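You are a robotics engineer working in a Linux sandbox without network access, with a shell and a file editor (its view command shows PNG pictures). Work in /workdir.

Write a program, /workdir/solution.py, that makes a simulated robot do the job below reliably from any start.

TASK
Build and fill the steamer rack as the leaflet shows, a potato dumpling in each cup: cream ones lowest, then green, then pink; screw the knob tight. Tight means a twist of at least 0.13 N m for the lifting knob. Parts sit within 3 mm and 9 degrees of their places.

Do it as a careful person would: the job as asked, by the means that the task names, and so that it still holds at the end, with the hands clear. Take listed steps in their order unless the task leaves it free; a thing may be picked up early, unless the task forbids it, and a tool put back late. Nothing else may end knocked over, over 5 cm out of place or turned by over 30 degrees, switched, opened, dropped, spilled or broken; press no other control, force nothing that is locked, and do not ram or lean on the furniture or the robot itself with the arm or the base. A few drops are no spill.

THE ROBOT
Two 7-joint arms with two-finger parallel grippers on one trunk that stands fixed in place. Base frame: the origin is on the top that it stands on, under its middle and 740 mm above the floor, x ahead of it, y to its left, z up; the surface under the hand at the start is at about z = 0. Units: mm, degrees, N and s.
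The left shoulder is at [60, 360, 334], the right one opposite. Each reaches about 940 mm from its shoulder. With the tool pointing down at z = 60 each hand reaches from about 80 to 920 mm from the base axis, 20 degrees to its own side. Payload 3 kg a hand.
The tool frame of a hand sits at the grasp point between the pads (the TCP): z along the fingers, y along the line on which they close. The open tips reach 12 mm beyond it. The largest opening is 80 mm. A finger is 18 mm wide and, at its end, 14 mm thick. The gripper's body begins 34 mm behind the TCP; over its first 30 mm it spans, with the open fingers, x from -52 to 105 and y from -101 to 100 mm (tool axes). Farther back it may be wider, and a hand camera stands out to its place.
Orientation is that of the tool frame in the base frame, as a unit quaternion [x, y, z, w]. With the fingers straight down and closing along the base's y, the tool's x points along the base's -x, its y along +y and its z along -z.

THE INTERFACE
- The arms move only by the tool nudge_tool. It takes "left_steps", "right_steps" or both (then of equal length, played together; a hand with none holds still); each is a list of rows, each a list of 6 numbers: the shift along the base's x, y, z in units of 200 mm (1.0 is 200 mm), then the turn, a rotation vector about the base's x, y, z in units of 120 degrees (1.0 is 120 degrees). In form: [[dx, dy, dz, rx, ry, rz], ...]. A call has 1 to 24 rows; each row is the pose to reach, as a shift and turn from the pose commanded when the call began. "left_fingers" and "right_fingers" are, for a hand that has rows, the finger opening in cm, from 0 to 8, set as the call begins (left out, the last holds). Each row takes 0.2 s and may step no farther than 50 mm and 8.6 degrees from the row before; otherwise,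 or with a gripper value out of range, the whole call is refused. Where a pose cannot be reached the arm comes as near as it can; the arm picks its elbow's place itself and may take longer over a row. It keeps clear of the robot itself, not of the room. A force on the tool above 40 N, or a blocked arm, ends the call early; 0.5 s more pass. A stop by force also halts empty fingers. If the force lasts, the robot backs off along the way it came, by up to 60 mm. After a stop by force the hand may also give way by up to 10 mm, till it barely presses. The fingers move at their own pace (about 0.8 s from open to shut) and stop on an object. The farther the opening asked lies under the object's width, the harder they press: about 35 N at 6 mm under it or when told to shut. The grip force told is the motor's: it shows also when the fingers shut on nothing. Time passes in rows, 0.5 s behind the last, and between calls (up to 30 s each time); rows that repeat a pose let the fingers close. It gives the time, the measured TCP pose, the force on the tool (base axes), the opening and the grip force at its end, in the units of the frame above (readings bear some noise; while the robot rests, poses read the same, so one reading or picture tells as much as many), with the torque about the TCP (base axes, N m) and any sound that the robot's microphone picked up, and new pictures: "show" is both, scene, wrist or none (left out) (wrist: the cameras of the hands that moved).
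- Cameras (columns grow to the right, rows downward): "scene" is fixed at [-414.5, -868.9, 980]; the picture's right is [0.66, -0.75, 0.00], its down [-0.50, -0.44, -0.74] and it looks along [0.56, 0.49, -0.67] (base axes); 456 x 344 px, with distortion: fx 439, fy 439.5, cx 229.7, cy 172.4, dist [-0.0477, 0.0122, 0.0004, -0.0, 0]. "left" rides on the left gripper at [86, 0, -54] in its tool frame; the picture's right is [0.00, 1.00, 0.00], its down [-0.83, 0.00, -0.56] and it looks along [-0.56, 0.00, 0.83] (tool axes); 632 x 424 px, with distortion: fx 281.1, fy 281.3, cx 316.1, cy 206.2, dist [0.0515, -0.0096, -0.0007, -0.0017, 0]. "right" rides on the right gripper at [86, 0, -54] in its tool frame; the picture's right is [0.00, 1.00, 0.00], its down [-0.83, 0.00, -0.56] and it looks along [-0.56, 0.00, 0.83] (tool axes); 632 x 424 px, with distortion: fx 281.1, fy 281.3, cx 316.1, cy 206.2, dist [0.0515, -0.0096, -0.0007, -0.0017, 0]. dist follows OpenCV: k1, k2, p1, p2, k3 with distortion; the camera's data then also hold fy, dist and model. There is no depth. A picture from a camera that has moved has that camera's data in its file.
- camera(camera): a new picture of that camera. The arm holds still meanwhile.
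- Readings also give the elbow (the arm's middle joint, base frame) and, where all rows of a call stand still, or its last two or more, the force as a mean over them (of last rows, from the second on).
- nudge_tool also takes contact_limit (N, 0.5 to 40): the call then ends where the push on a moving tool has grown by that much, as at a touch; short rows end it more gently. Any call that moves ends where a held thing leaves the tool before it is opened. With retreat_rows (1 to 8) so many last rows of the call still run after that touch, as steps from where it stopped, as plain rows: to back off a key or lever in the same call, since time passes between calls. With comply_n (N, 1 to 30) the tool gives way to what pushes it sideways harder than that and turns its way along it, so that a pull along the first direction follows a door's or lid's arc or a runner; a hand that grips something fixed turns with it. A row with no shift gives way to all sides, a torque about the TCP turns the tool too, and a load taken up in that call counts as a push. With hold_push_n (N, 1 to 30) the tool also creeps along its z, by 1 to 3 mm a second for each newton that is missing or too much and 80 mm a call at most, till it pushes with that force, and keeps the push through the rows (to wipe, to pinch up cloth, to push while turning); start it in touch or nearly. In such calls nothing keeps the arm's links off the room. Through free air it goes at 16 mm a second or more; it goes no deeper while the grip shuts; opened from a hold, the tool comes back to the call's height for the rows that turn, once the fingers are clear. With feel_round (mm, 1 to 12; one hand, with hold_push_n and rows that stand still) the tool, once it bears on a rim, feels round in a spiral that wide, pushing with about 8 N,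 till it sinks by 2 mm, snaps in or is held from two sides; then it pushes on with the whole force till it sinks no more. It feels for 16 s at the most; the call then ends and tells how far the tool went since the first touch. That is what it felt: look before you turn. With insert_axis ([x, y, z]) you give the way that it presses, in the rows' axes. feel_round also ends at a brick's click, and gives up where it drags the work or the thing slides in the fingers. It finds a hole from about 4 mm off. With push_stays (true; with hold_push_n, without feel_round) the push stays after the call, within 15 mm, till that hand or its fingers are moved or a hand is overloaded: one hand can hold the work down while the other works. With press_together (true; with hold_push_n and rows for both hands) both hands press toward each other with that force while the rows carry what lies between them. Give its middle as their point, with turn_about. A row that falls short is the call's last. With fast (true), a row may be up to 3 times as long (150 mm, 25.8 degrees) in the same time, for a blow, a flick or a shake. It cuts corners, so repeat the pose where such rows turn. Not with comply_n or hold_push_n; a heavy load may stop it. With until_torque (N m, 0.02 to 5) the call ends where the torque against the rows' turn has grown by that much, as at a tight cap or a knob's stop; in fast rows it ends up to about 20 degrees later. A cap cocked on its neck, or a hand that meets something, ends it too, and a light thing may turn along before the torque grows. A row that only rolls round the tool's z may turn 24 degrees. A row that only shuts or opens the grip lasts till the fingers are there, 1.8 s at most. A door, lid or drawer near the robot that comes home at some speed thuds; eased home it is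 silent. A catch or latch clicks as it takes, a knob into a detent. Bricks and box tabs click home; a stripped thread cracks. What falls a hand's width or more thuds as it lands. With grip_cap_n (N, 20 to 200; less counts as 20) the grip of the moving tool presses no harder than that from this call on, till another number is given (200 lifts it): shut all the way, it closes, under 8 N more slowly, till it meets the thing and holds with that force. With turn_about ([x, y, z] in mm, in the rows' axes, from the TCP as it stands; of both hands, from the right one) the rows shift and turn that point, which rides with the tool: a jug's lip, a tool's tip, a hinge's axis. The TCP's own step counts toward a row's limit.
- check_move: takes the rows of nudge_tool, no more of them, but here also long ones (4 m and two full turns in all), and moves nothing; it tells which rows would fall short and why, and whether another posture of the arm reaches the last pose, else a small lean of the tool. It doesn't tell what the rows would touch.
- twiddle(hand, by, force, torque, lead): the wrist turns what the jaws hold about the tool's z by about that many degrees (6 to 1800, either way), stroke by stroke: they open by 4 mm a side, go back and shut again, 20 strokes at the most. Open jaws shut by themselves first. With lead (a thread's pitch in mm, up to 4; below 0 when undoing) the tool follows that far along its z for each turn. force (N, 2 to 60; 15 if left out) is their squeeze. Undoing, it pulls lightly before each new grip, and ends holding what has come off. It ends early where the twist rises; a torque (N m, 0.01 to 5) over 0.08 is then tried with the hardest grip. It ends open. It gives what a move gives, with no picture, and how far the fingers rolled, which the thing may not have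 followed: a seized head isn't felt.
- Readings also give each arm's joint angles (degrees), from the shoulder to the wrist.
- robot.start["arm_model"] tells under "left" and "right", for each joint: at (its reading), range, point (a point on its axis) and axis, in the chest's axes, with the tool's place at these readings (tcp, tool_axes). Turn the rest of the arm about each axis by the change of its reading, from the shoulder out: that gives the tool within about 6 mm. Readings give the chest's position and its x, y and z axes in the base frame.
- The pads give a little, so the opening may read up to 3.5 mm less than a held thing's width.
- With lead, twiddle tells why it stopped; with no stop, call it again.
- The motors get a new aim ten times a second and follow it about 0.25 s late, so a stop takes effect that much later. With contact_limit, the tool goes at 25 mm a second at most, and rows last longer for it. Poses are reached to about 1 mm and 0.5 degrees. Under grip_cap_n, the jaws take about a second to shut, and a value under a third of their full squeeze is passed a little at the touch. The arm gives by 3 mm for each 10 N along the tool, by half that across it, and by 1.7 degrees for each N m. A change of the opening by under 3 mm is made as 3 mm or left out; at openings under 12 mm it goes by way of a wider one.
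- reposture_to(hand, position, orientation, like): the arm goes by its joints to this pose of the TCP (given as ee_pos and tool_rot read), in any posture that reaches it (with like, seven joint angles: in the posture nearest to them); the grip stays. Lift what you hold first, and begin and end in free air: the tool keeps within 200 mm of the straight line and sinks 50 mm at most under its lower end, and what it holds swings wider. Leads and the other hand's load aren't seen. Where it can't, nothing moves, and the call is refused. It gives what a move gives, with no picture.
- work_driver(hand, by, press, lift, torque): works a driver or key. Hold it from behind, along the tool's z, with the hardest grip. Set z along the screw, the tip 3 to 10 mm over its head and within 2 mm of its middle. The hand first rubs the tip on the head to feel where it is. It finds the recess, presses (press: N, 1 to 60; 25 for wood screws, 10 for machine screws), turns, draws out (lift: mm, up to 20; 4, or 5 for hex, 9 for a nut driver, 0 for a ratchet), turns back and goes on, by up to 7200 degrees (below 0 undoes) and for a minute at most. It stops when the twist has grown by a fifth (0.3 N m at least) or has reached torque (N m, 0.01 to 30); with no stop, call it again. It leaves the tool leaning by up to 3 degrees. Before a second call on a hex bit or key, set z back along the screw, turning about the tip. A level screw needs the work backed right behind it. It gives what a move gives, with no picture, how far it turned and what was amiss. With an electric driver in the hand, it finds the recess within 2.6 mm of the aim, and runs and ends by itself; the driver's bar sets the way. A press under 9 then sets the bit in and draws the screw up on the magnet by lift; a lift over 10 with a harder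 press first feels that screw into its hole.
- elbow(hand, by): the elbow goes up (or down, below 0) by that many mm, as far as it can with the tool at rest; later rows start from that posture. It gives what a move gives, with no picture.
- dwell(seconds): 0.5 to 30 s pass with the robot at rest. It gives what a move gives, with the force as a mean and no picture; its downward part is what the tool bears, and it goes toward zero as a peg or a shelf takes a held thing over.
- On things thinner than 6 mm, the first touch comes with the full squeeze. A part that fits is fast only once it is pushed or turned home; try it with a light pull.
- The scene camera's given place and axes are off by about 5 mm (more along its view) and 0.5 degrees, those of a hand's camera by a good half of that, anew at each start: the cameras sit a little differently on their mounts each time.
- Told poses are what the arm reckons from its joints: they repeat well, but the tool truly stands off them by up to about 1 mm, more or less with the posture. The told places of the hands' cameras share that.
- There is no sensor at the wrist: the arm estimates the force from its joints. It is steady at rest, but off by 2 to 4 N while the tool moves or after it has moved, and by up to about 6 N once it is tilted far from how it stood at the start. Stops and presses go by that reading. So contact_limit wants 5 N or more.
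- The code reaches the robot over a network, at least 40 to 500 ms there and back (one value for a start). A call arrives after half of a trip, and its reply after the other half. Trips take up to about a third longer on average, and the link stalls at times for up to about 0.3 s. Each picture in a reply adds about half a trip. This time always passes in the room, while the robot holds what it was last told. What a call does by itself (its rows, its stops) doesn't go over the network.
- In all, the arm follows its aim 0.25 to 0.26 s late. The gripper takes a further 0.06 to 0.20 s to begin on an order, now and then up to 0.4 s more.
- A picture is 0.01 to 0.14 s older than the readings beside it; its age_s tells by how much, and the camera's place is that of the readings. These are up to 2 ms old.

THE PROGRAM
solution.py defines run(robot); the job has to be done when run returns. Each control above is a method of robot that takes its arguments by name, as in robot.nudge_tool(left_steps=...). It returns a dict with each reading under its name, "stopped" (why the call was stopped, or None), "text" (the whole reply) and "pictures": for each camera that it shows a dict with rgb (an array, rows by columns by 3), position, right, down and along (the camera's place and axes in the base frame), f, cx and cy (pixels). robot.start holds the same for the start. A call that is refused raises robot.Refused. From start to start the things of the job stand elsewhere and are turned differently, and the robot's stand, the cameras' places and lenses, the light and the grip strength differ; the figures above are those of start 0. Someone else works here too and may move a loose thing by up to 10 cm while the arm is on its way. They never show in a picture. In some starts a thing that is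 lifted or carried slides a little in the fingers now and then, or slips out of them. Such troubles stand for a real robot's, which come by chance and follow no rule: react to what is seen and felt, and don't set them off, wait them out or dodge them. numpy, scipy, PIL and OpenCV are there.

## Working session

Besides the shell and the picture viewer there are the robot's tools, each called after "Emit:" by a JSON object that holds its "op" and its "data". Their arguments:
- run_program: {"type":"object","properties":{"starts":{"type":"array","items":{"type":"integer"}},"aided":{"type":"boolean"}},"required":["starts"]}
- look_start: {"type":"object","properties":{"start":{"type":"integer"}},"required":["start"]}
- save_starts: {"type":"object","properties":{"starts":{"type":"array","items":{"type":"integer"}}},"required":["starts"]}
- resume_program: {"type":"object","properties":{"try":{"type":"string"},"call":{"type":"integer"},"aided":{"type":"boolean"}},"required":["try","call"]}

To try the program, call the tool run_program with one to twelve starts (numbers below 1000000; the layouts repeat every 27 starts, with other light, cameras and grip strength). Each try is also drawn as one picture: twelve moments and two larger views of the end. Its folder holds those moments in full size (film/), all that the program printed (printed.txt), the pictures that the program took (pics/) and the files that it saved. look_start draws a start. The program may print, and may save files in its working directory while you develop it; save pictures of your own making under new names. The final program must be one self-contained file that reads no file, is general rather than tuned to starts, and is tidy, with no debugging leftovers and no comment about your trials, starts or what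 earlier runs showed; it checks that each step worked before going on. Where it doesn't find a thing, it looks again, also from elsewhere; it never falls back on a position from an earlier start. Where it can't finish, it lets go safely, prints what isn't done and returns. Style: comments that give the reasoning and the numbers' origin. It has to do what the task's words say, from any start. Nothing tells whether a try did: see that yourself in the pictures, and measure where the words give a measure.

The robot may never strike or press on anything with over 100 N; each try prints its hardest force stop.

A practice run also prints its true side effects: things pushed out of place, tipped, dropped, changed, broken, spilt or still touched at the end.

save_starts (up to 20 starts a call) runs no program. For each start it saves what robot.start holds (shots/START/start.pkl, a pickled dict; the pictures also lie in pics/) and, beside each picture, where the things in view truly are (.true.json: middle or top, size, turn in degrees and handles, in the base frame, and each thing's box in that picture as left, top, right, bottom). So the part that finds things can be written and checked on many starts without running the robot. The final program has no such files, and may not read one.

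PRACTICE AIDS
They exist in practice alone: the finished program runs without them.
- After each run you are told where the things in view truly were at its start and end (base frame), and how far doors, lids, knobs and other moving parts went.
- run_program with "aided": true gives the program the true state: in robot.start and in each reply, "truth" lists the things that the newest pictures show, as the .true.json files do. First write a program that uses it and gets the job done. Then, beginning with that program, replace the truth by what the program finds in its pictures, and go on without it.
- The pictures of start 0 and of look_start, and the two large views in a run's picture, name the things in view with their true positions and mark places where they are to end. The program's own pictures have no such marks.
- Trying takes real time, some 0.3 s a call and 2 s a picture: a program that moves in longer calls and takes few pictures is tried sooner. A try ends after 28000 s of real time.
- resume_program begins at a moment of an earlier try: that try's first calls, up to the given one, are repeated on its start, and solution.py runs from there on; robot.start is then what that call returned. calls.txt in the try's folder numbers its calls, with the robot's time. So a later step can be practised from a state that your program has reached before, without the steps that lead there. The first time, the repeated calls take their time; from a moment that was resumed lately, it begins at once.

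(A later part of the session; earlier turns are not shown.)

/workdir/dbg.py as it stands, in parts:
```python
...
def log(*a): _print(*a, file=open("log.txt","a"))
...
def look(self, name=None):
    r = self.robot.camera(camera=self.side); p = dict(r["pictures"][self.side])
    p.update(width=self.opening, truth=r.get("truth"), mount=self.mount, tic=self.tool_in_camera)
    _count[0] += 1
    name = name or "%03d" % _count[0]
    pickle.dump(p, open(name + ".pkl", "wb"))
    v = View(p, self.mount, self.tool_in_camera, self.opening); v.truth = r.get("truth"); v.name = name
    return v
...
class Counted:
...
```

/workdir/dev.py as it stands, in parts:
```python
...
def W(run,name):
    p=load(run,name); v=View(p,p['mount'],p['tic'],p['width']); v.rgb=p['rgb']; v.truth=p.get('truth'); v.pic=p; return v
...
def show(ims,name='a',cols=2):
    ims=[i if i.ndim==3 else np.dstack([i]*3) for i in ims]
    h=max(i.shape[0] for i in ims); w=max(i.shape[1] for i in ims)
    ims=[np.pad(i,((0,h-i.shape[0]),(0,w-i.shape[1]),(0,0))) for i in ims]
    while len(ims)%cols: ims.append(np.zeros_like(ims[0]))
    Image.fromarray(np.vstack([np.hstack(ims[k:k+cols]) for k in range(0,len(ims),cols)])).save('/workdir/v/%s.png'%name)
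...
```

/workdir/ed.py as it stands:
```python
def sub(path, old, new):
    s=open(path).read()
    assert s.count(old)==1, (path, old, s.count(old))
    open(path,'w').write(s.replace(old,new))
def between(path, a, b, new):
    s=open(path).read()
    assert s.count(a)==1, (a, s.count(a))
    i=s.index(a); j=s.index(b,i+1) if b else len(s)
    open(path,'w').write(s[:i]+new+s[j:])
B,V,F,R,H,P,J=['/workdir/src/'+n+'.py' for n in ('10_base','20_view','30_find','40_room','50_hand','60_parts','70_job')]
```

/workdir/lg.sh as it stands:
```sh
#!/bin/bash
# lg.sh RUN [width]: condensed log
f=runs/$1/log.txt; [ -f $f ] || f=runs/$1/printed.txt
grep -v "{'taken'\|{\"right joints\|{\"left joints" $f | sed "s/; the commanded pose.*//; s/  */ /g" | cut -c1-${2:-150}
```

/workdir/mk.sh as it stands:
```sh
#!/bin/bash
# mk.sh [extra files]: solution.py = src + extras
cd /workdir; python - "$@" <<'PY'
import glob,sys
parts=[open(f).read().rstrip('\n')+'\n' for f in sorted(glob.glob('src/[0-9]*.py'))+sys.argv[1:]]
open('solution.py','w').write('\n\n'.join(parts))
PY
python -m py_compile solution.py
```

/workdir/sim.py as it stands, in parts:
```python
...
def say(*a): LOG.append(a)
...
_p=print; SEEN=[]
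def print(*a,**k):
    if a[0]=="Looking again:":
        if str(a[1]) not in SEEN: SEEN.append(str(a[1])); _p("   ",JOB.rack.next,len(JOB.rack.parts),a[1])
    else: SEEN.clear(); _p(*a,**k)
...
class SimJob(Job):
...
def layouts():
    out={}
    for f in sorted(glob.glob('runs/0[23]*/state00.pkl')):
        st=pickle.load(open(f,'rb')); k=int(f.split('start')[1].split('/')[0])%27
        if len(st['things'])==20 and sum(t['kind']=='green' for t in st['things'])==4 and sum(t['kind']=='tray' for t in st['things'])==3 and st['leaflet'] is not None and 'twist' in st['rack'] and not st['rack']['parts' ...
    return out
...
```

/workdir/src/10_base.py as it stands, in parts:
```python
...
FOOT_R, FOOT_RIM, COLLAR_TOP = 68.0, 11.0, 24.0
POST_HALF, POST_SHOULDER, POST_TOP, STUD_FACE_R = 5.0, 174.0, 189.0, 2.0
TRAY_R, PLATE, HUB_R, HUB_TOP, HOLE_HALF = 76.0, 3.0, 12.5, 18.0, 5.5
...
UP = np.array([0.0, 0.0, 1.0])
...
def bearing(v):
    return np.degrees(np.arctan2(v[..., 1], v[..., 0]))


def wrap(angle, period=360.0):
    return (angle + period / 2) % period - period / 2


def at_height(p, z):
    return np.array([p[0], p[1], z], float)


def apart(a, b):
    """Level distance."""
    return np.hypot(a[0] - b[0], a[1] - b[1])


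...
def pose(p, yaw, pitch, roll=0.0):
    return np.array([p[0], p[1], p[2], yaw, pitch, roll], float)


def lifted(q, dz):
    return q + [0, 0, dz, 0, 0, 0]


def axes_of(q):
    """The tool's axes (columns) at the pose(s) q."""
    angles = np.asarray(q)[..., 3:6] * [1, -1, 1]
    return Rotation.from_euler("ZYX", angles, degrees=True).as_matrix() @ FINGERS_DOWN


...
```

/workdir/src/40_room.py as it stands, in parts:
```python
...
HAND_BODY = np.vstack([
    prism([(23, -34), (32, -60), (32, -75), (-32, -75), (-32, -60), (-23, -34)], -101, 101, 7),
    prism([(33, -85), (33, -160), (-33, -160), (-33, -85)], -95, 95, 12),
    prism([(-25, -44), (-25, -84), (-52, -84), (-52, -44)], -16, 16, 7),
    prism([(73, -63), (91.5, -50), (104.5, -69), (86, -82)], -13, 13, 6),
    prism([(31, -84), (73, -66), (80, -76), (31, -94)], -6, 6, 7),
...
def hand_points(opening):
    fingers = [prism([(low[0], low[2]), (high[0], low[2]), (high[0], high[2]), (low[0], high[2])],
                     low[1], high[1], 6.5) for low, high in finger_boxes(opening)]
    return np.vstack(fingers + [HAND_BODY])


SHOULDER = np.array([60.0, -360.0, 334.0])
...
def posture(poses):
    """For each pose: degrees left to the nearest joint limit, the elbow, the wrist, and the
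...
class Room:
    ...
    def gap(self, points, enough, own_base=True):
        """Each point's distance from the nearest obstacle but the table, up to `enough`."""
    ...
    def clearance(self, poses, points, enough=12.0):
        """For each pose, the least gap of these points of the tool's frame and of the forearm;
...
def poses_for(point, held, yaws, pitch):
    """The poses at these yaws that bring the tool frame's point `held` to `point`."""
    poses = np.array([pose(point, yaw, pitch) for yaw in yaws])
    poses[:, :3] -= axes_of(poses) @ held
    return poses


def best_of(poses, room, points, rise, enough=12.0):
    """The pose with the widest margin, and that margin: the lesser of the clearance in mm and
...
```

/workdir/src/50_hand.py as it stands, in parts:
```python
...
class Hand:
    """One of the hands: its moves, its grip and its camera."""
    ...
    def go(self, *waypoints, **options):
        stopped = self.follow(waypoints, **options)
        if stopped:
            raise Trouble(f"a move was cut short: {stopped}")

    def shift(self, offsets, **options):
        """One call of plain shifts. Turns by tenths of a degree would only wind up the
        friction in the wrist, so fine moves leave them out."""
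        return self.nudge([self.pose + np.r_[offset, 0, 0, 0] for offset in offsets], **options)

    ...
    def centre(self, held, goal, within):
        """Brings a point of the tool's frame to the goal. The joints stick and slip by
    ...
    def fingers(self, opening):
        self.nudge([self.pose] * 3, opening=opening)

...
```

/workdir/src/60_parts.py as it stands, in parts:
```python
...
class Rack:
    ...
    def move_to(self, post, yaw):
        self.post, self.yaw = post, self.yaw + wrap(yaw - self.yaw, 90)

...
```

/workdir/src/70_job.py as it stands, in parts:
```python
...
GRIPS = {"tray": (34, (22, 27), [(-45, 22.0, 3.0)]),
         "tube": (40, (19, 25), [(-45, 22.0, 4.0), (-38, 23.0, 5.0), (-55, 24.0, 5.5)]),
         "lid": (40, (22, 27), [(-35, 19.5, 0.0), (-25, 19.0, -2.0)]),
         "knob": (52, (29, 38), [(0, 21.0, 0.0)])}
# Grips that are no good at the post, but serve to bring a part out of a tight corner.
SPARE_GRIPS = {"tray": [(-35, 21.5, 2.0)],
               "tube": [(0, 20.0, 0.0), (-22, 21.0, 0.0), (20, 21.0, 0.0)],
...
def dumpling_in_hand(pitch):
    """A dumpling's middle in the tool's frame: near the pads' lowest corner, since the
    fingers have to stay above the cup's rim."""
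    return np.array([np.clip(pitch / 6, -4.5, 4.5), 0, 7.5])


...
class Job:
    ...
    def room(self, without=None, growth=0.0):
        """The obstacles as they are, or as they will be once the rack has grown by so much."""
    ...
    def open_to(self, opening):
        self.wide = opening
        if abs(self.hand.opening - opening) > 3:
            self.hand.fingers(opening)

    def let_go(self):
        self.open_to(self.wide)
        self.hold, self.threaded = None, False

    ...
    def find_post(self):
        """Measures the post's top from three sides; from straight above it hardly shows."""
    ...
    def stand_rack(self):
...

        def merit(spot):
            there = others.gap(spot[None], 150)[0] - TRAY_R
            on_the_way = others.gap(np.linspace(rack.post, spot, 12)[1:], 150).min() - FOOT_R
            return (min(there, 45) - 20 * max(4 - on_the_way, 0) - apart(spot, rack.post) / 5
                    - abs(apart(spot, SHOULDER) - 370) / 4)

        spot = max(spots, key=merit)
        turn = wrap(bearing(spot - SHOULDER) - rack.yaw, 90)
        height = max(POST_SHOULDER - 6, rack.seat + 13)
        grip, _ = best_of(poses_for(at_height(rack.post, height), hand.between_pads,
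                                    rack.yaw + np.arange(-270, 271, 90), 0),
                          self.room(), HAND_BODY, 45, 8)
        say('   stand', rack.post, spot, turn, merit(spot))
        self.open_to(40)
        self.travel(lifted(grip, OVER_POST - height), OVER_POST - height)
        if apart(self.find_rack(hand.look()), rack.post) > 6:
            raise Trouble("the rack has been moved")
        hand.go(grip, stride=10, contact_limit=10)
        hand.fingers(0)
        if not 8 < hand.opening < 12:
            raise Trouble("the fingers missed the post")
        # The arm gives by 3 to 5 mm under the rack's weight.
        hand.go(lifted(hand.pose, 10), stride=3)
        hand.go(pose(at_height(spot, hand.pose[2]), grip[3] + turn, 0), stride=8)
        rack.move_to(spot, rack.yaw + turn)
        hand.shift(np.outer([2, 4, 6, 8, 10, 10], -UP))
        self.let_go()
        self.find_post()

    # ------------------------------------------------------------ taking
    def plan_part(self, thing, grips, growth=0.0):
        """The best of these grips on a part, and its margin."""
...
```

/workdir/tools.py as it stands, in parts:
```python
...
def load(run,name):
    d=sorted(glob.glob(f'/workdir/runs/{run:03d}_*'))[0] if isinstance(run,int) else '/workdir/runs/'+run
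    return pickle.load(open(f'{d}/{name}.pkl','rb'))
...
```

View /workdir/v/a.png

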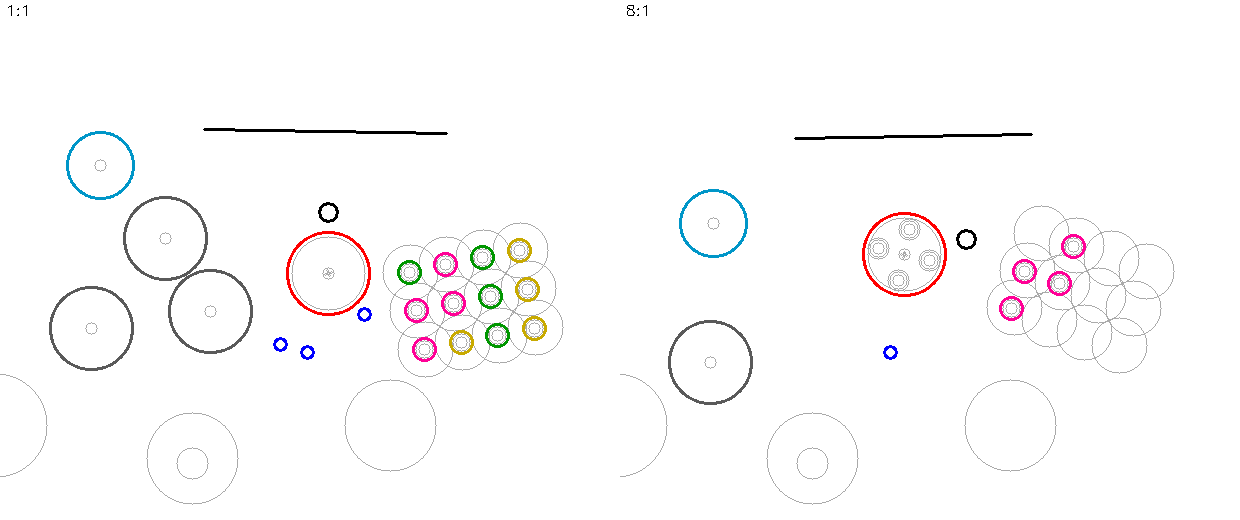

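```bash
cd /workdir; cat > t31.py <<'E'
exec(open('simdraw.py').read().split("\nif __name__=='__main__':\n    L=")[0])
L=layouts(); JOB=SimJob(L[8]); JOB.things,JOB.rack,_,_=pickle.load(open('v/fail_8_1.pkl','rb'))
t=[t for t in JOB.things if t.kind=='tray'][0]; _p(t.at,t.yaw)
for pitch,h,sh in ((-45,22,3),(-35,21.5,2)):
    P_=poses_for(t.at,axes_of(pose(UP,0,pitch)).T@[-sh,0,-h],t.yaw+np.arange(-270,361,90),pitch)
    _p(P_[:,3],posture(P_)[0],JOB.room(t).clearance(P_,hand_points(34)))
# map: share of yaws for which a tray is takeable
for x in range(120,620,40):
    row=[]
    for y in range(-60,340,40):
        ok=0
        for yaw in range(0,90,10):
            t.at=np.array([x,y,0.]); t.yaw=yaw; JOB.things=[t]; JOB.rack.parts=[]; JOB.rack.post=np.array([380,-200,0.])
            ok+=JOB.plan_part(t,GRIPS['tray'][2])[1]>2
        row.append(int(ok))
    _p(x,row)
E
OMP_NUM_THREADS=1 python t31.py
```

```text
[174.33 184.95   0.  ] 49.929951537627666
[-220.07 -130.07  -40.07   49.93  139.93  229.93  319.93  409.93] [-183.49  -93.37   -2.95   11.     11.      2.55  -47.05 -136.92] [-99.   -99.   -99.     0.23 -34.29 -20.92 -99.   -99.  ]
[-220.07 -130.07  -40.07   49.93  139.93  229.93  319.93  409.93] [-183.4   -93.32   -3.04   11.     11.      6.68  -46.96 -136.88] [-99.   -99.   -99.     0.52 -16.84 -18.34 -99.   -99.  ]
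120 [6, 8, 9, 9, 9, 8, 3, 2, 0, 0]
160 [9, 9, 9, 9, 9, 9, 8, 5, 4, 0]
200 [9, 9, 9, 9, 9, 9, 9, 8, 7, 6]
240 [9, 9, 9, 9, 9, 9, 9, 9, 8, 6]
280 [9, 9, 9, 9, 9, 9, 9, 9, 8, 6]
320 [9, 9, 9, 9, 9, 9, 9, 9, 8, 6]
360 [9, 9, 9, 9, 9, 9, 9, 9, 9, 7]
400 [9, 9, 9, 9, 9, 9, 9, 9, 9, 9]
440 [9, 9, 9, 9, 9, 9, 9, 9, 9, 9]
480 [9, 9, 9, 9, 9, 9, 9, 9, 9, 9]
520 [7, 9, 9, 9, 9, 9, 9, 9, 9, 9]
560 [4, 6, 6, 9, 9, 9, 9, 9, 9, 8]
600 [0, 0, 0, 4, 9, 8, 9, 9, 9, 7]
```

```bash
cd /workdir; python - <<'E'
from ed import *
sub(J,'"tray": [(-35, 21.5, 2.0)],','"tray": [(-35, 21.5, 2.0), (0, 26.5, 0.0)],')
between(J,'''        def merit(spot):''','''        self.open_to(40)''','''        def blocked(spot):
            return others.gap(np.linspace(rack.post, spot, 12)[1:], 150).min() < FOOT_R + 4

        def merit(spot):
            free = min(others.gap(spot[None], 150)[0] - TRAY_R, 45)
            return (free + 3 * min(free - 8, 0) - 30 * blocked(spot) - apart(spot, rack.post) / 5
                    - abs(apart(spot, SHOULDER) - 370) / 4)

        spot = max(spots, key=merit)
        turn = wrap(bearing(spot - SHOULDER) - rack.yaw, 90)
        height = max(POST_SHOULDER - 6, rack.seat + 13)
        # Near the shoulder only a leaning hand leaves the elbow enough room.
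        for pitch in (0, -25, -45):
            grip, margin = best_of(poses_for(at_height(rack.post, height), hand.between_pads,
                                             rack.yaw + np.arange(-270, 271, 90), pitch),
                                   self.room(), HAND_BODY, 60, 8)
            if margin > 4:
                break
        say('   stand', rack.post, spot, turn, merit(spot), grip, margin)
''')
between(J,'''        # The arm gives by 3 to 5 mm''','''        self.let_go()
        self.find_post()''','''        # The arm gives by 3 to 5 mm under the rack's weight.
        over = 40 * blocked(spot)
        there = pose(at_height(spot, height + 10), grip[3] + turn, pitch)
        hand.go(lifted(hand.pose, 10), stride=3)
        hand.go(lifted(hand.pose, over), lifted(there, over), there, stride=8)
        rack.move_to(spot, rack.yaw + turn)
        hand.shift(np.outer([2, 4, 6, 8, 10, 10], -UP))
''')
E
./mk.sh dbg.py; export OMP_NUM_THREADS=1 OPENBLAS_NUM_THREADS=1; nohup python sim.py 0 1 1 2 3 4 > s2.txt 2>&1 &
```

```text
(no output)
```

Emit:
{"op": "run_program", "data": {"starts": [88,90], "aided": true}}

```text
start 88: the program ran to its end; ended at 1429 s after 893 calls; force stops 0; side effects: none; picture: runs/036_start88/film.png
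truly, at the start (base frame, mm): steamer foot middle [393.0, -225.0, 94.0], turned -108.0 degrees; plain dumpling middle [223.0, -590.0, 25.0], turned -101.0 degrees; plain dumpling middle [365.0, -617.0, 25.0], turned -101.0 degrees; plain dumpling middle [294.0, -603.0, 25.0], turned -101.0 degrees; plain dumpling middle [249.0, -456.0, 25.0], turned -101.0 degrees; steamer tray middle [267.0, -36.0, 9.0], turned -89.0 degrees; spacer tube middle [273.0, -258.0, 14.0], turned -66.0 degrees; spinach dumpling middle [378.0, -550.0, 25.0], turned -101.0 degrees; spinach dumpling middle [404.0, -417.0, 25.0], turned -101.0 degrees; spinach dumpling middle [236.0, -523.0, 25.0], turned -101.0 degrees; spinach dumpling middle [307.0, -537.0, 25.0], turned -101.0 degrees; steamer tray middle [455.0, -20.0, 9.0], turned -103.0 degrees; spacer tube middle [221.0, -159.0, 14.0], turned -110.0 degrees; beet dumpling middle [320.0, -470.0, 25.0], turned -101.0 degrees; beet dumpling middle [391.0, -484.0, 25.0], turned -101.0 degrees; beet dumpling middle [262.0, -389.0, 25.0], turned -101.0 degrees
truly, at the end (base frame, mm): steamer foot middle [402.0, -234.0, 94.0], turned -70.0 degrees; plain dumpling middle [423.0, -193.0, 41.0], turned 27.0 degrees; plain dumpling middle [361.0, -212.0, 41.0], turned 33.0 degrees; steamer tray middle [402.0, -234.0, 79.0], turned -160.0 degrees; spinach dumpling middle [360.0, -215.0, 87.0], turned -31.0 degrees; spinach dumpling middle [421.0, -192.0, 87.0], turned -23.0 degrees; steamer tray middle [402.0, -234.0, 33.0], turned -164.0 degrees; beet dumpling middle [419.0, -191.0, 133.0], turned -33.0 degrees; beet dumpling middle [384.0, -277.0, 133.0], turned -110.0 degrees; beet dumpling middle [361.0, -215.0, 133.0], turned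 45.0 degrees; steamer tray middle [402.0, -234.0, 125.0], turned -70.0 degrees; drip cover middle [402.0, -234.0, 169.0], turned -156.0 degrees; lifting knob middle [402.0, -234.0, 190.0], turned 171.0 degrees; steamer leaflet middle [683.0, -137.0, 133.0], turned -89.0 degrees
Looking again: the tray is not where it was
Looking again: the pink dumpling is not in the fingers as it was
Looking again: the pink dumpling is not in the fingers as it was
Looking again: a move was cut short: stopped in row 7 (right hand): the held thing left the tool; the com
Looking again: a move was cut short: stopped in row 4 (right hand): the held thing left the tool; the com
Looking again: the knob is not where it was

start 90: the program ran to its end; ended at 1274 s after 728 calls; force stops 0; side effects: none; picture: runs/036_start90/film.png
truly, at the start (base frame, mm): steamer foot middle [333.0, -230.0, 94.0], turned -89.0 degrees; plain dumpling middle [226.0, -611.0, 25.0], turned -94.0 degrees; plain dumpling middle [370.0, -621.0, 25.0], turned -94.0 degrees; plain dumpling middle [298.0, -616.0, 25.0], turned -94.0 degrees; plain dumpling middle [236.0, -475.0, 25.0], turned -94.0 degrees; steamer tray middle [253.0, -17.0, 9.0], turned -93.0 degrees; spacer tube middle [232.0, -129.0, 14.0], turned -82.0 degrees; spinach dumpling middle [375.0, -554.0, 25.0], turned -94.0 degrees; spinach dumpling middle [385.0, -418.0, 25.0], turned -94.0 degrees; spinach dumpling middle [231.0, -543.0, 25.0], turned -94.0 degrees; spinach dumpling middle [303.0, -548.0, 25.0], turned -94.0 degrees; steamer tray middle [474.0, -19.0, 9.0], turned -103.0 degrees; spacer tube middle [183.0, -179.0, 14.0], turned -102.0 degrees; beet dumpling middle [308.0, -481.0, 25.0], turned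 -94.0 degrees; beet dumpling middle [380.0, -486.0, 25.0], turned -94.0 degrees; beet dumpling middle [241.0, -407.0, 25.0], turned -94.0 degrees
truly, at the end (base frame, mm): steamer foot middle [443.0, -223.0, 94.0], turned -62.0 degrees; spinach dumpling middle [399.0, -208.0, 87.0], turned 7.0 degrees; steamer tray middle [443.0, -223.0, 33.0], turned -152.0 degrees; steamer tray middle [443.0, -224.0, 125.0], turned -62.0 degrees; drip cover middle [443.0, -223.0, 169.0], turned -62.0 degrees; lifting knob middle [443.0, -223.0, 190.0], turned -165.0 degrees; steamer leaflet middle [692.0, -225.0, 133.0], turned -93.0 degrees
Looking again: the fingers met something beside the green dumpling
Looking again: the pink dumpling is not in the fingers as it was
```

```bash
cd /workdir; cat t23.py; python t23.py 036 2>&1 | tail; for r in 036_start88 036_start90; do echo == $r; ./lg.sh $r 140 | grep -B7 -A1 "^Looking" | grep -v "margins\|^--" | cut -c1-140; done; cat s2.txt | cut -c1-200
```

```text
from dev import *
def offs(run):
    hist={}
    for f in sorted(glob.glob('runs/%s/[0-9][0-9][0-9].pkl'%run)):
        T=pickle.load(open(f,'rb')).get('truth') or []
        tr=[t for t in T if 'tray' in t['name'] and t['centre'][2]>25 and t['centre'][2]<130 and t['tilt']<2]
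        for d in T:
            if 'dumpling' not in d['name']: continue
            for t in tr:
                if abs(d['centre'][2]-t['centre'][2]-8.5)<3 and apart(d['centre'],t['centre'])<60:
                    cups=np.array(t['centre'])+CUPS@spin(t['yaw']).T; k=np.argmin([apart(c,d['centre']) for c in cups])
                    hist.setdefault((round(t['centre'][2]/46),k),[]).append((f[-7:-4],(np.array(d['centre'])-cups[k])[:2],d['tilt']))
    return hist
if __name__=='__main__':
  for r in sorted(glob.glob('runs/'+sys.argv[1]+'*')):
    h=offs(r[5:]); print(r[5:],' '.join('%.1f>%.1f'%(np.hypot(*v[0][1]),np.hypot(*v[-1][1])) for k,v in sorted(h.items())))
  for k,v in sorted(offs(sys.argv[2]).items())[:4]: print(k,[(a,*b.round().astype(int).tolist()) for a,b,c in v[::max(len(v)//8,1)]])
036_start88 1.1>0.5 0.5>0.5 1.1>2.0 1.1>1.1 1.0>1.0 1.0>2.0 1.4>1.4 1.5>1.4
036_start90 2.5>2.2 1.3>1.8 1.1>0.4 2.2>1.2 1.2>1.2 0.7>1.3 1.2>1.2 1.2>1.8
Traceback (most recent call last):
  File "/workdir/t23.py", line 17, in <module>
    for k,v in sorted(offs(sys.argv[2]).items())[:4]: print(k,[(a,*b.round().astype(int).tolist()) for a,b,c in v[::max(len(v)//8,1)]])
                           ~~~~~~~~^^^
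IndexError: list index out of range
== 036_start88
 placed [-2.02 0.13 17.8 ]
 cup green 1.12
 cup green 1.8
 cup green 1.16
 cup green 1.49
# 13 tray call 416 pic 90 t 628.6 cpu 68
 post [0.1 0.1 0. ] 0.39
Looking again: the tray is not where it was
# 14 tray call 430 pic 94 t 642.9 cpu 70
 contrasts [2.89 2. ] 20.17
# 17 pink call 523 pic 118 t 767.1 cpu 82
 plan 0 [ 389.58 -483.87 10. ] [ 388.99 -483.97 33.06 10. -25. 0. ] [ 420.69 -191.75 156.18 55. -25. 0. ]
 seen pink [ 390.26 -483.73 10. ] [0.68 0.14 0. ] 0.0
 grip [ 389.67 -483.83 33.06 10. -25. 0. ] [ 0.43 0.13 -0.16] 36.6 7.7 8.38
 in hand [-12.12 -2.37 -0. ] [0. 0. 0.]
Looking again: the pink dumpling is not in the fingers as it was
# 18 pink call 536 pic 121 t 793.9 cpu 88
# 21 pink call 602 pic 139 t 886.4 cpu 103
 plan 1 [ 390.62 -484.55 10. ] [ 390.03 -484.66 33.06 10. -25. 0. ] [ 358.65 -215.11 156.18 115. -25. 0. ]
 seen pink [ 391.08 -484.39 10. ] [0.46 0.16 0. ] 0.0
 grip [ 390.48 -484.5 33.06 10. -25. 0. ] [-0.08 1. 0.34] 37.0 0.9 8.38
 in hand [0.27 0.54 0. ] [0. 0. 0.]
 ! 613 nudge_tool 905.5 {'heard': 'thud'}
Looking again: the pink dumpling is not in the fingers as it was
# 22 pink call 615 pic 142 t 908.3 cpu 107
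 post [0. 0.1 0. ] 0.06
 seen lid [463.22 163.12 12. ] [ 1.15 -0.85 12. ] 19.2
 grip [463.22 163.12 19.5 80. -35. 0. ] [-0.22 -0.12 -0.3 ] 24.2 30.8 11.0
 square 3.28
 in hand [0.45 0.15 0. ] [0. 0. 0.17]
 lowest [ 400.83 -234.47 181.2 80.55 -34.87 0.09] 0
 ! 703 nudge_tool 1022.1 {'stopped': 'stopped in row 7 (right hand): the held thing left the tool
Looking again: a move was cut short: stopped in row 7 (right hand): the held thing left the tool
# 26 lid call 703 pic 166 t 1022.1 cpu 120
 cup pink 1.94
 lid [-11.45 -4.85 18.53] 1.3
# 27 lid call 728 pic 174 t 1051.8 cpu 126
 post [0. 0. 0.] -0.05
 seen lid [459.03 165.05 12. ] [ 0.55 -0.6 12. ] 18.2
 grip [459.03 165.05 19.5 85. -35. 0. ] [0.27 0.55 0.1 ] 24.3 31.2 11.0
 ! 745 nudge_tool 1071.7 {'stopped': 'stopped in row 4 (right hand): the held thing left the tool
Looking again: a move was cut short: stopped in row 4 (right hand): the held thing left the tool
# 28 lid call 745 pic 178 t 1071.7 cpu 128
 stud [array([ -0.29, -0.09, 189. ])] [ -0.2 0.09 176.49]
 square 3.07
 in hand [0. 0.15 0. ] [-0. 0. -1.16]
 wiggled None [ 0.56 0.06 168.6 ] [ 2.1 -0.3 0.6]
 lowered None [ 0.51 0.23 162.8 ] [ 0.8 -2.9 0.9]
 lid [-0.68 -0.04 3. ] 1.78
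# 30 knob call 804 pic 195 t 1146.2 cpu 136
Looking again: the knob is not where it was
# 31 knob call 809 pic 196 t 1152.8 cpu 136
== 036_start90
 in hand [ 0.01 -0.26 0. ] [0. 0. 0.]
 low dots 7 [ 0.21 -0.06 0. ]
 placed [ 0.17 -0.16 17.8 ]
# 10 green call 342 pic 77 t 526.5 cpu 58
 plan 2 [ 228.83 -542.62 10. ] [ 228.4 -542.19 33.06 -45. -25. 0. ] [ 428.47 -267.84 110.18 -80. -25. 0. ]
 seen green [ 230.52 -543.19 10. ] [ 1.68 -0.57 0. ] 0.0
Looking again: the fingers met something beside the green dumpling
# 11 green call 348 pic 78 t 542.5 cpu 64
 placed [ 1.97 -0.52 17.8 ]
# 20 pink call 582 pic 132 t 898.2 cpu 101
 plan 2 [ 239.45 -406.79 10. ] [ 240.8 -407.03 33.14 -10. -40. 0. ] [ 428.11 -269.71 156.48 -85. -40. 0. ]
 seen pink [ 241.2 -407.87 10. ] [ 1.75 -1.08 0. ] 0.0
 grip [ 242.55 -408.11 33.14 -10. -40. 0. ] [ 0.05 0.11 -0.34] 37.2 0.5 7.43
 in hand [-7.43 4.99 0. ] [0. 0. 0.]
Looking again: the pink dumpling is not in the fingers as it was
# 21 pink call 595 pic 135 t 920.9 cpu 103
layout 0 seed 1 [('lid', array([-21.,  96.])), ('tray', array([-70., -16.]))] next None min plan 6.4 grip 2.3 spare 5.3 aside 0 stand 1 rows 4176 cpu 62
layout 1 seed 1 [('tray', array([-61.,  74.])), ('foot', array([ 16., -43.]))] next None min plan 5.7 grip 5.3 spare 5.6 aside 1 stand 1 rows 4340 cpu 61
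layout 2 seed 1 [('foot', array([-20., -47.])), ('foot', array([36., 30.]))] next None min plan 6.2 grip 6.0 spare 5.5 aside 1 stand 1 rows 4276 cpu 57
layout 3 seed 1 [('tray', array([ 56., -70.])), ('lid', array([-76.,  31.]))] next None min plan 6.3 grip 6.1 spare 5.8 aside 2 stand 1 rows 4446 cpu 56
layout 6 seed 1 [('knob', array([ 61., -14.])), ('tray', array([34., -5.]))] next None min plan 6.4 grip 3.2 spare 3.6 aside 0 stand 1 rows 4161 cpu 59
layout 7 seed 1 [('tube', array([-81.,   5.])), ('foot', array([59., -4.]))] next None min plan 7.4 grip 5.3 spare 5.8 aside 1 stand 1 rows 4257 cpu 59
    tray 4 there is no room to take the tray
layout 8 seed 1 [('knob', array([-61., -66.])), ('tray', array([-72., -15.]))] next tray min plan 6.5 grip 5.6 spare 0.9 aside 0 stand 1 rows 3593 cpu 52
layout 9 seed 1 [('tray', array([68., -0.])), ('foot', array([-34., -57.]))] next None min plan 6.8 grip 6.0 spare 6.5 aside 1 stand 1 rows 4244 cpu 51
layout 10 seed 1 [('foot', array([-6., 66.])), ('foot', array([-40., -40.]))] next None min plan 6.4 grip 3.4 spare 5.8 aside 0 stand 1 rows 4104 cpu 52
layout 11 seed 1 [('tube', array([20., 36.])), ('foot', array([70., 38.]))] next None min plan 7.3 grip 3.0 spare 5.9 aside 0 stand 0 rows 4029 cpu 56
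layout 26 seed 1 [('tube', array([ 28., -11.])), ('tray', array([-11.,  41.]))] next None min plan 5.8 grip 5.9 spare 5.7 aside 1 stand 1 rows 4226 cpu 51
layout 0 seed 2 [('tray', array([ 3., 55.])), ('tube', array([80., 18.]))] next None min plan 6.4 grip 2.3 spare 5.3 aside 1 stand 1 rows 4374 cpu 55
layout 1 seed 2 [('lid', array([  6., -30.])), ('foot', array([ 9., 35.]))] next None min plan 5.7 grip 4.2 spare 5.5 aside 1 stand 1 rows 4362 cpu 60
layout 2 seed 2 [('foot', array([-24.,  74.])), ('foot', array([ 36., -59.]))] next None min plan 6.2 grip 5.8 spare 4.6 aside 1 stand 1 rows 4319 cpu 54
layout 3 seed 2 [('knob', array([31., 30.])), ('tube', array([ 43., -11.]))] next None min plan 6.4 grip 5.9 spare 5.6 aside 1 stand 1 rows 4310 cpu 61
layout 6 seed 2 [('foot', array([ 41., -33.])), ('tray', array([-5., 72.]))] next None min plan 6.3 grip 5.3 spare 2.1 aside 0 stand 1 rows 4117 cpu 66
layout 7 seed 2 [('foot', array([ 26., -65.])), ('tube', array([-18.,  29.]))] next None min plan 7.4 grip 5.3 spare 5.0 aside 2 stand 1 rows 4399 cpu 54
layout 8 seed 2 [('foot', array([29., 39.])), ('tube', array([ 73., -14.]))] next None min plan 6.5 grip 5.5 spare 5.6 aside 2 stand 1 rows 4487 cpu 55
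layout 9 seed 2 [('tube', array([-43., -25.])), ('tube', array([ -2., -40.]))] next None min plan 6.8 grip 7.2 spare 5.7 aside 1 stand 1 rows 4250 cpu 55
layout 10 seed 2 [('tube', array([-33., -74.])), ('tray', array([-28., -13.]))] next None min plan 6.4 grip 6.1 spare 5.6 aside 0 stand 1 rows 4111 cpu 43
layout 11 seed 2 [('foot', array([ 90., -43.])), ('foot', array([-40.,  -7.]))] next None min plan 7.3 grip 5.5 spare 0.7 aside 1 stand 1 rows 4274 cpu 61
layout 26 seed 2 [('tray', array([-23., -73.])), ('tube', array([-76.,  61.]))] next None min plan 5.8 grip 5.9 spare 5.6 aside 1 stand 1 rows 4294 cpu 60
layout 0 seed 3 [('tube', array([-72., -28.])), ('tray', array([-21., -60.]))] next None min plan 6.4 grip 2.3 spare 5.3 aside 0 stand 1 rows 4182 cpu 50
layout 1 seed 3 [('tray', array([18., 55.])), ('foot', array([36.,  9.]))] next None min plan 5.7 grip 4.2 spare 5.5 aside 1 stand 1 rows 4357 cpu 53
```

```bash
cd /workdir; cat > tt.py <<'E'
from dev import *
def T(v,*ks,near=None,r=60):
    return [(t['name'][:12],np.array(t['centre']),t['yaw'],t['tilt']) for t in v.truth or [] if any(k in t['name'] for k in ks) and (near is None or apart(t['centre'],near)<r)]
def arm(run,a,b):
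    x=np.loadtxt('runs/%s/arm.txt'%run); print(x[(x[:,0]>=a)&(x[:,0]<=b)][:,[0,1,2,3,4,19,20,21,22,23]].round(1))
E
python - <<'E'
from tt import *
r='036_start88'
for p in (119,120,121): v=W(r,'%03d'%p); print(p,v.tcp,T(v,'dumpling',near=v.tcp))
arm(r,524,536)
for p in (140,141,142): v=W(r,'%03d'%p); print(p,v.tcp,T(v,'dumpling',near=v.tcp,r=300)[:3])
arm(r,607,615)
v=W(r,'094'); print(T(v,'tray'),v.tcp); u=W(r,'196'); print(T(u,'knob'),u.tcp)
st=pickle.load(open('runs/%s/state13.pkl'%r,'rb')); print([(t['kind'],t['at']) for t in st['things'] if t['kind'] in('tray','knob')])
r='036_start90'
for p in (78,): w=W(r,'%03d'%p); print(p,w.tcp,T(w,'dumpling',near=w.tcp))
arm(r,343,349)
for p in (133,134,135): w=W(r,'%03d'%p); print(p,w.tcp,T(w,'dumpling',near=w.tcp))
arm(r,584,595)
show([v.rgb,u.rgb,W('036_start88','120').rgb,W(r,'134').rgb])
E
./lg.sh 036_start90 | grep "stand\|POST\|^ post"
```

```text
119 [ 388.91 -483.74   65.38] [('beet dumplin', array([ 391., -484.,   25.]), -101.0, 0)]
120 [ 389.29 -483.2    67.11] [('beet dumplin', array([ 391., -484.,   25.]), -98.0, 0)]
121 [ 420.81 -190.3   224.19] [('plain dumpli', array([ 424., -192.,   42.]), 27.0, 0), ('spinach dump', array([ 420., -192.,   88.]), -23.0, 0)]
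[[ 524.   774.4  363.9 -247.5  263.6   46.1    0.     0.9   -0.3    1.3]
 [ 526.   777.8  389.1 -484.2   65.7   46.1    0.    -0.6   -0.2    0.7]
 [ 528.   779.4  389.  -484.1   64.8   37.1    0.    -1.    -0.2    1.4]
 [ 529.   781.2  389.9 -483.7   49.8   37.1    0.    -0.5   -1.     1. ]
 [ 530.   784.2  390.1 -483.7   32.9   36.6    7.7    0.1   -0.6    0.7]
 [ 531.   786.   389.4 -483.5   67.7   36.2    0.     0.2    0.1   -0.1]
 [ 534.   790.2  474.9 -334.   225.2   36.2    0.    -0.1   -0.6    0.6]
 [ 535.   793.9  421.8 -191.   224.6   36.2    0.1    0.7   -0.8    0.6]]
140 [ 389.81 -484.37   65.31] [('plain dumpli', array([ 443., -257.,   42.]), -62.0, 0), ('plain dumpli', array([ 424., -192.,   42.]), 27.0, 0), ('plain dumpli', array([ 360., -212.,   42.]), 34.0, 0)]
141 [ 389.82 -483.95   67.34] [('plain dumpli', array([ 443., -257.,   42.]), -62.0, 0), ('plain dumpli', array([ 424., -192.,   42.]), 27.0, 0), ('plain dumpli', array([ 360., -212.,   42.]), 34.0, 0)]
142 [ 356.9  -214.55  225.26] [('plain dumpli', array([ 443., -257.,   42.]), -62.0, 0), ('plain dumpli', array([ 424., -192.,   42.]), 27.0, 0), ('plain dumpli', array([ 360., -212.,   42.]), 34.0, 0)]
[[ 607.   897.2  390.7 -484.9   48.8   36.6    0.1   -0.1   -1.3    0.7]
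 [ 608.   898.4  390.1 -484.1   48.8   36.6    0.1    0.4   -0.8    0. ]
 [ 609.   900.8  390.4 -483.5   33.4   37.     0.9    0.    -2.3    1.2]
 [ 610.   902.5  390.2 -484.1   67.9   37.     1.1    0.4   -0.2   -0.6]
 [ 613.   905.5  379.5 -387.8  224.9   36.6    0.1    0.8   -1.2    0.5]
 [ 614.   908.3  358.6 -214.7  225.9   36.6    0.1    1.4   -1.3    1.8]]
[('steamer tray', array([ 402., -234.,   79.]), -160.0, 0), ('steamer tray', array([ 402., -234.,   33.]), -164.0, 0)] [245.96 188.89  53.78]
[] [ 565.73 -482.6    53.3 ]
[('tray', array([243.59, 188.27,   0.  ])), ('knob', array([ 571.63, -497.53,   -0.  ]))]
78 [ 227.37 -542.46   64.88] [('spinach dump', array([ 231., -543.,   25.]), -94.0, 0)]
[[ 344.   536.6  228.3 -541.8   65.3   46.     0.2    1.3    0.    -0.1]
 [ 346.   538.5  228.2 -541.8   65.3   36.8    0.1    1.4    0.    -0.1]
 [ 347.   540.4  229.5 -542.8   48.3   36.8    0.     0.7   -0.7   -0.8]
 [ 348.   542.5  230.6 -542.4   41.1   36.8    1.     2.9   -0.1    1.4]
 [ 349.   543.9  229.9 -543.1   41.2   46.     0.     2.4    0.     0.2]]
133 [ 240.02 -407.23   63.88] [('beet dumplin', array([ 242., -408.,   24.]), -94.0, 0)]
134 [ 241.86 -408.46   67.53] [('beet dumplin', array([ 241., -404.,   24.]), -92.0, 0)]
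135 [ 426.54 -270.69  224.14] [('plain dumpli', array([ 428., -268.,   42.]), -133.0, 0), ('spinach dump', array([ 428., -268.,   88.]), -151.0, 0)]
[[ 584.   903.6  296.2 -338.   216.6   46.     0.     3.9   -2.     0.1]
 [ 585.   906.9  240.4 -407.1   64.6   46.     0.     2.8   -0.1    0.4]
 [ 587.   908.5  240.4 -407.    64.6   37.2    0.1    2.7   -0.1    0.5]
 [ 588.   910.4  243.  -408.    48.8   37.2    0.     2.1   -0.4   -1. ]
 [ 589.   911.6  242.2 -408.4   48.9   37.2    0.1    2.3   -0.6   -1. ]
 [ 590.   914.5  242.6 -408.    32.8   37.2    0.5    2.2   -0.5    0.7]
 [ 591.   916.3  242.3 -408.    68.3   36.8    0.2    2.3   -2.4    0.8]
 [ 594.   920.9  428.1 -270.1  225.    36.8    0.1    0.4   -2.9    1.5]]
 post [ 0.3 -0.1 0. ] -0.54
 stand [ 332.47 -229.53 0. ] [ 388.06 -199.99 0. ] 26.54 31.16 [ 332.47 -229.53 168. 89.46 -25. 0. ] 8.0
 POST? None
 post [-0.8 -0.1 0. ] 2.31
 post [-0.1 -0.1 0. ] -0.44
 post [0. 0.1 0. ] 0.46
 post [-0.1 0.3 0. ] -0.74
 post [-0.1 0. 0. ] -0.05
 post [0.1 0.4 0. ] -0.63
 post [ 0.2 -0.1 0. ] 0.27
```

View /workdir/v/a.png

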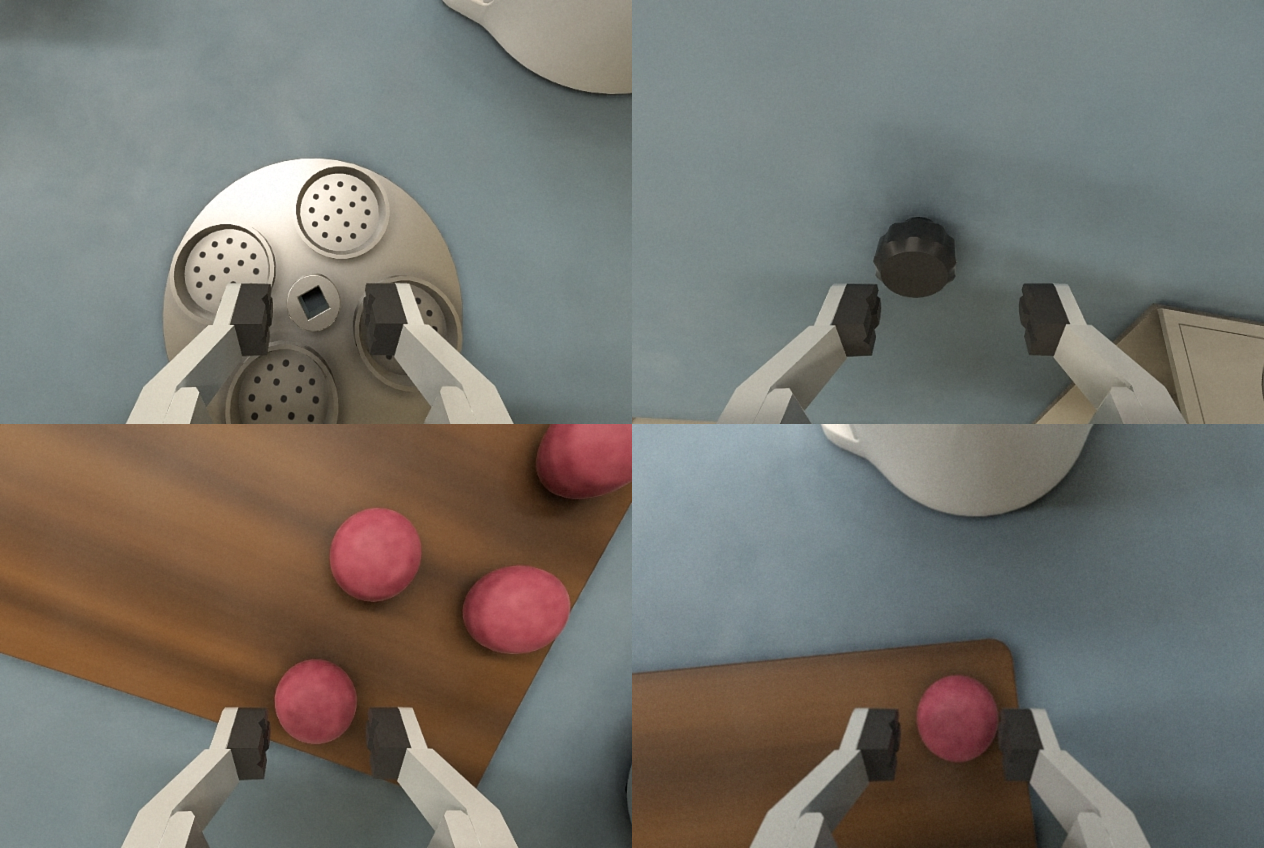

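```bash
cd /workdir; cat > ex17.py <<'E'
def run(robot):
    robot=Counted(robot)
    H=Hand(robot,'right'); Hand(robot,'left').go(pose([380,480,500],0,0))
    H.go(pose([350,-520,300],-20,-25))
    D=[t for t in H.look().truth if 'dumpling' in t['name']]
    D.sort(key=lambda t:-apart(t['centre'],SHOULDER))
    def tru(at):
        t=min([t for t in H.look().truth if 'dumpling' in t['name']],key=lambda t:apart(t['centre'],at)); return np.array(t['centre']), t['yaw']
    for k,(X,below,turn) in enumerate([(36.6,0,0),(36.6,1,0),(36.6,0,90),(36.6,1,90),(35.5,1,45),(37.4,1,18)]):
        at=at_height(D[k]['centre'],10); yaw=wrap(D[k]['yaw']+turn+20,180)-20
        g=poses_for(at+14.5*UP,dumpling_in_hand(-25),[yaw],-25)[0]
        H.fingers(46); H.go(lifted(g,45)); c,_=tru(at); g[:2]+=(c-at)[:2]; at=at_height(c,10)
        if below: H.fingers(X-6)
        H.fingers(X); w0=H.opening
        H.go(lifted(g,16),stride=10); H.centre(np.zeros(3),g[:3]+16*UP,0.5); H.shift([-UP]*2); f0=H.force; rows=[]
        for j in range(10):
            H.shift([-1.5*UP]*2); rows.append((H.pose[2]-g[2],H.force[2]-f0[2],H.opening,H.grip))
        rows=np.array(rows); log(X,below,turn,'w0',w0); [log('  ',n,' '.join('%5.1f'%x for x in r)) for n,r in zip('zFwg',rows.T)]
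        H.go(lifted(g,40),stride=10); log('   up',H.opening,H.grip,tru(at)[0]-at-14.5*UP)
        H.go(lifted(g,1),stride=10); H.fingers(46); H.go(lifted(g,45))
E
./mk.sh dbg.py ex17.py; ./lg.sh 029_start53 160 | head -30
```

```text
37.5 0 38.6/0.0 38.6/0.0 38.6/0.1 up 38.6/0.0 sw 38.6/0.1 [ 0. 0. 15.] 0
37.5 18 37.6/1.1 37.6/1.4 37.6/0.8 up 37.6/0.8 sw 37.6/0.6 [ 0. -1. 49.] 1
37 0 37.0/0.5 37.0/0.4 37.0/1.0 up 37.0/1.0 sw 37.0/0.6 [ 0. 0. 49.] 0
37 18 37.3/2.2 37.3/0.9! 37.3/0.9 up 37.3/1.9 sw 37.3/0.9 [-1. 0. 50.] 0
36.5 0 36.6/1.9! 36.6/1.0 36.6/1.7 up 36.6/1.6 sw 36.6/1.3 [ 0. 1. 50.] 0
36.5 18 37.0/1.5 37.0/2.1 37.0/1.8 up 37.0/1.5 sw 36.6/0.1! [-23. 64. 15.] 0
36 0 35.6/0.8! 35.6/1.1 35.6/1.0 up 35.6/1.4 sw 35.6/1.2 [ 1. 0. 49.] 0
36 18 36.3/2.8 36.3/1.9 36.3/1.9 up 36.3/1.7 sw 36.3/1.8 [-1. 0. 50.] 0
35.5 0 35.6/0.9 35.6/1.6! 35.6/1.5 up 35.6/1.6 sw 35.6/1.4 [ 0. 0. 50.] 0
35.5 18 36.3/2.3 36.0/2.5 36.0/1.9 up 36.0/1.7 sw 36.0/1.8 [-1. 0. 50.] 0
35 0 35.6/2.0 35.6/1.8 35.6/1.4 up 35.3/1.2 sw 35.3/1.3 [-2. 0. 49.] 0
35 18 35.6/2.9 35.6/2.2 35.6/2.8 up 35.6/2.4 sw 35.6/2.3 [-1. 0. 50.] 0
```

Emit:
{"op": "run_program", "data": {"starts": [90], "aided": true}}

```text
start 90: the program ran to its end; ended at 175 s after 140 calls; force stops 0; side effects: none; picture: runs/037_start90/film.png
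truly, at the start (base frame, mm): steamer foot middle [333.0, -230.0, 94.0], turned -89.0 degrees; plain dumpling middle [226.0, -611.0, 25.0], turned -94.0 degrees; plain dumpling middle [370.0, -621.0, 25.0], turned -94.0 degrees; plain dumpling middle [298.0, -616.0, 25.0], turned -94.0 degrees; plain dumpling middle [236.0, -475.0, 25.0], turned -94.0 degrees; steamer tray middle [253.0, -17.0, 9.0], turned -93.0 degrees; spacer tube middle [232.0, -129.0, 14.0], turned -82.0 degrees; spinach dumpling middle [375.0, -554.0, 25.0], turned -94.0 degrees; spinach dumpling middle [385.0, -418.0, 25.0], turned -94.0 degrees; spinach dumpling middle [231.0, -543.0, 25.0], turned -94.0 degrees; spinach dumpling middle [303.0, -548.0, 25.0], turned -94.0 degrees; steamer tray middle [474.0, -19.0, 9.0], turned -103.0 degrees; spacer tube middle [183.0, -179.0, 14.0], turned -102.0 degrees; beet dumpling middle [308.0, -481.0, 25.0], turned -94.0 degrees; beet dumpling middle [380.0, -486.0, 25.0], turned -94.0 degrees; beet dumpling middle [241.0, -407.0, 25.0], turned -94.0 degrees
truly, at the end (base frame, mm): steamer foot middle [333.0, -230.0, 94.0], turned -89.0 degrees; plain dumpling middle [226.0, -611.0, 25.0], turned -94.0 degrees; plain dumpling middle [370.0, -621.0, 25.0], turned -94.0 degrees; plain dumpling middle [296.0, -616.0, 25.0], turned -95.0 degrees; plain dumpling middle [236.0, -475.0, 25.0], turned -94.0 degrees; spinach dumpling middle [375.0, -554.0, 25.0], turned -94.0 degrees; spinach dumpling middle [384.0, -418.0, 25.0], turned -85.0 degrees; spinach dumpling middle [231.0, -543.0, 25.0], turned -94.0 degrees; spinach dumpling middle [303.0, -548.0, 25.0], turned -95.0 degrees; steamer tray middle [474.0, -19.0, 9.0], turned -103.0 degrees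; beet dumpling middle [308.0, -481.0, 25.0], turned -94.0 degrees; beet dumpling middle [351.0, -499.0, 25.0], turned -94.0 degrees; beet dumpling middle [241.0, -407.0, 25.0], turned -94.0 degrees; beet dumpling middle [313.0, -413.0, 25.0], turned -94.0 degrees; drip cover middle [453.0, 170.0, 7.0], turned -69.0 degrees; lifting knob middle [524.0, -305.0, 14.0], turned -102.0 degrees
```

```bash
cd /workdir; cat runs/037_start90/log.txt | cut -c1-150
```

```text
36.6 0 0 w0 36.8
   z  13.8  12.4  10.6   9.5   8.2   6.2   4.8   3.1   2.4   0.7
   F   0.4   0.6   0.7   1.7  -1.0  -0.9  -0.4  -0.9  -1.3  -0.7
   w  36.8  36.8  36.8  37.2  36.4  36.8  36.8  36.8  36.8  36.8
   g   0.0   0.1   0.0   0.1   0.7   0.9   0.6   0.9   1.5   1.3
   up 36.8 1.3 [-1.   1.  38.5]
36.6 1 0 w0 36.8
   z  13.5  12.2  10.3   8.7   7.8   6.1   4.6   3.1   1.4   0.0
   F  -0.1  -0.1   1.1   2.3   1.4   1.6   1.1   0.6   0.7   0.6
   w  36.8  36.8  36.8  36.8  36.8  36.8  36.8  36.8  37.2  37.2
   g   0.1   0.1   0.1   0.7   0.7   1.4   0.6   1.1   1.5   1.1
   up 37.2 1.4 [ 0.   2.  39.5]
36.6 0 90 w0 37.2
   z  13.3  11.7  10.3   9.4   7.8   6.5   5.0   3.1   1.7   0.1
   F   0.5   1.4   0.3   1.5   1.0   3.7   3.2   3.0   3.1   3.7
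   w  37.2  37.2  36.4  36.8  37.2  37.2  36.8  36.8  36.8  36.8
   g   0.1   0.0   0.0   1.4   2.4   1.5   2.3   1.8   1.6   1.8
   up 36.8 1.7 [-2.   0.  39.5]
36.6 1 90 w0 36.8
   z  13.7  12.2  11.1   9.0   7.3   6.3   5.8   3.7   2.1   0.6
   F  -0.1   0.1  -0.4  -0.8  -0.7   0.0   1.8   0.9   1.6   1.7
   w  36.8  36.8  37.2  36.8  36.8  36.0  36.8  36.8  36.8  36.8
   g   0.0   0.1   0.6   0.1   0.1   0.1   1.7   1.4   1.7   1.7
   up 36.8 2.0 [-2.   0.  39.5]
35.5 1 45 w0 35.6
   z  13.6  12.4  10.7   9.0   8.4   7.0   5.6   3.5   1.3   0.5
   F   0.0   0.0  -0.7   0.7   1.8   2.0   2.1   1.4  -0.7  -0.2
   w  35.6  35.6  36.0  36.0  36.0  36.4  36.4  36.0  36.0  35.2
   g   0.2   0.3   0.0   1.1   1.7   2.5   1.9   1.5   0.0   0.1
   up 35.6 0.9 [ 0.   0.  39.5]
37.4 1 18 w0 37.6
   z  14.1  12.1  11.0   9.3   8.3   6.7   5.3   3.3   1.9   0.7
   F   1.0   1.0   1.0   1.2   1.3   2.1   1.8   2.2   0.2   2.1
   w  37.6  37.6  37.6  37.2  37.6  38.0  37.6  37.2  37.6  37.2
   g   0.0   0.1   0.3   1.0   2.5   2.5   1.3   1.4   1.6   1.2
   up 37.6 0.7 [ 0.   0.  38.5]
```

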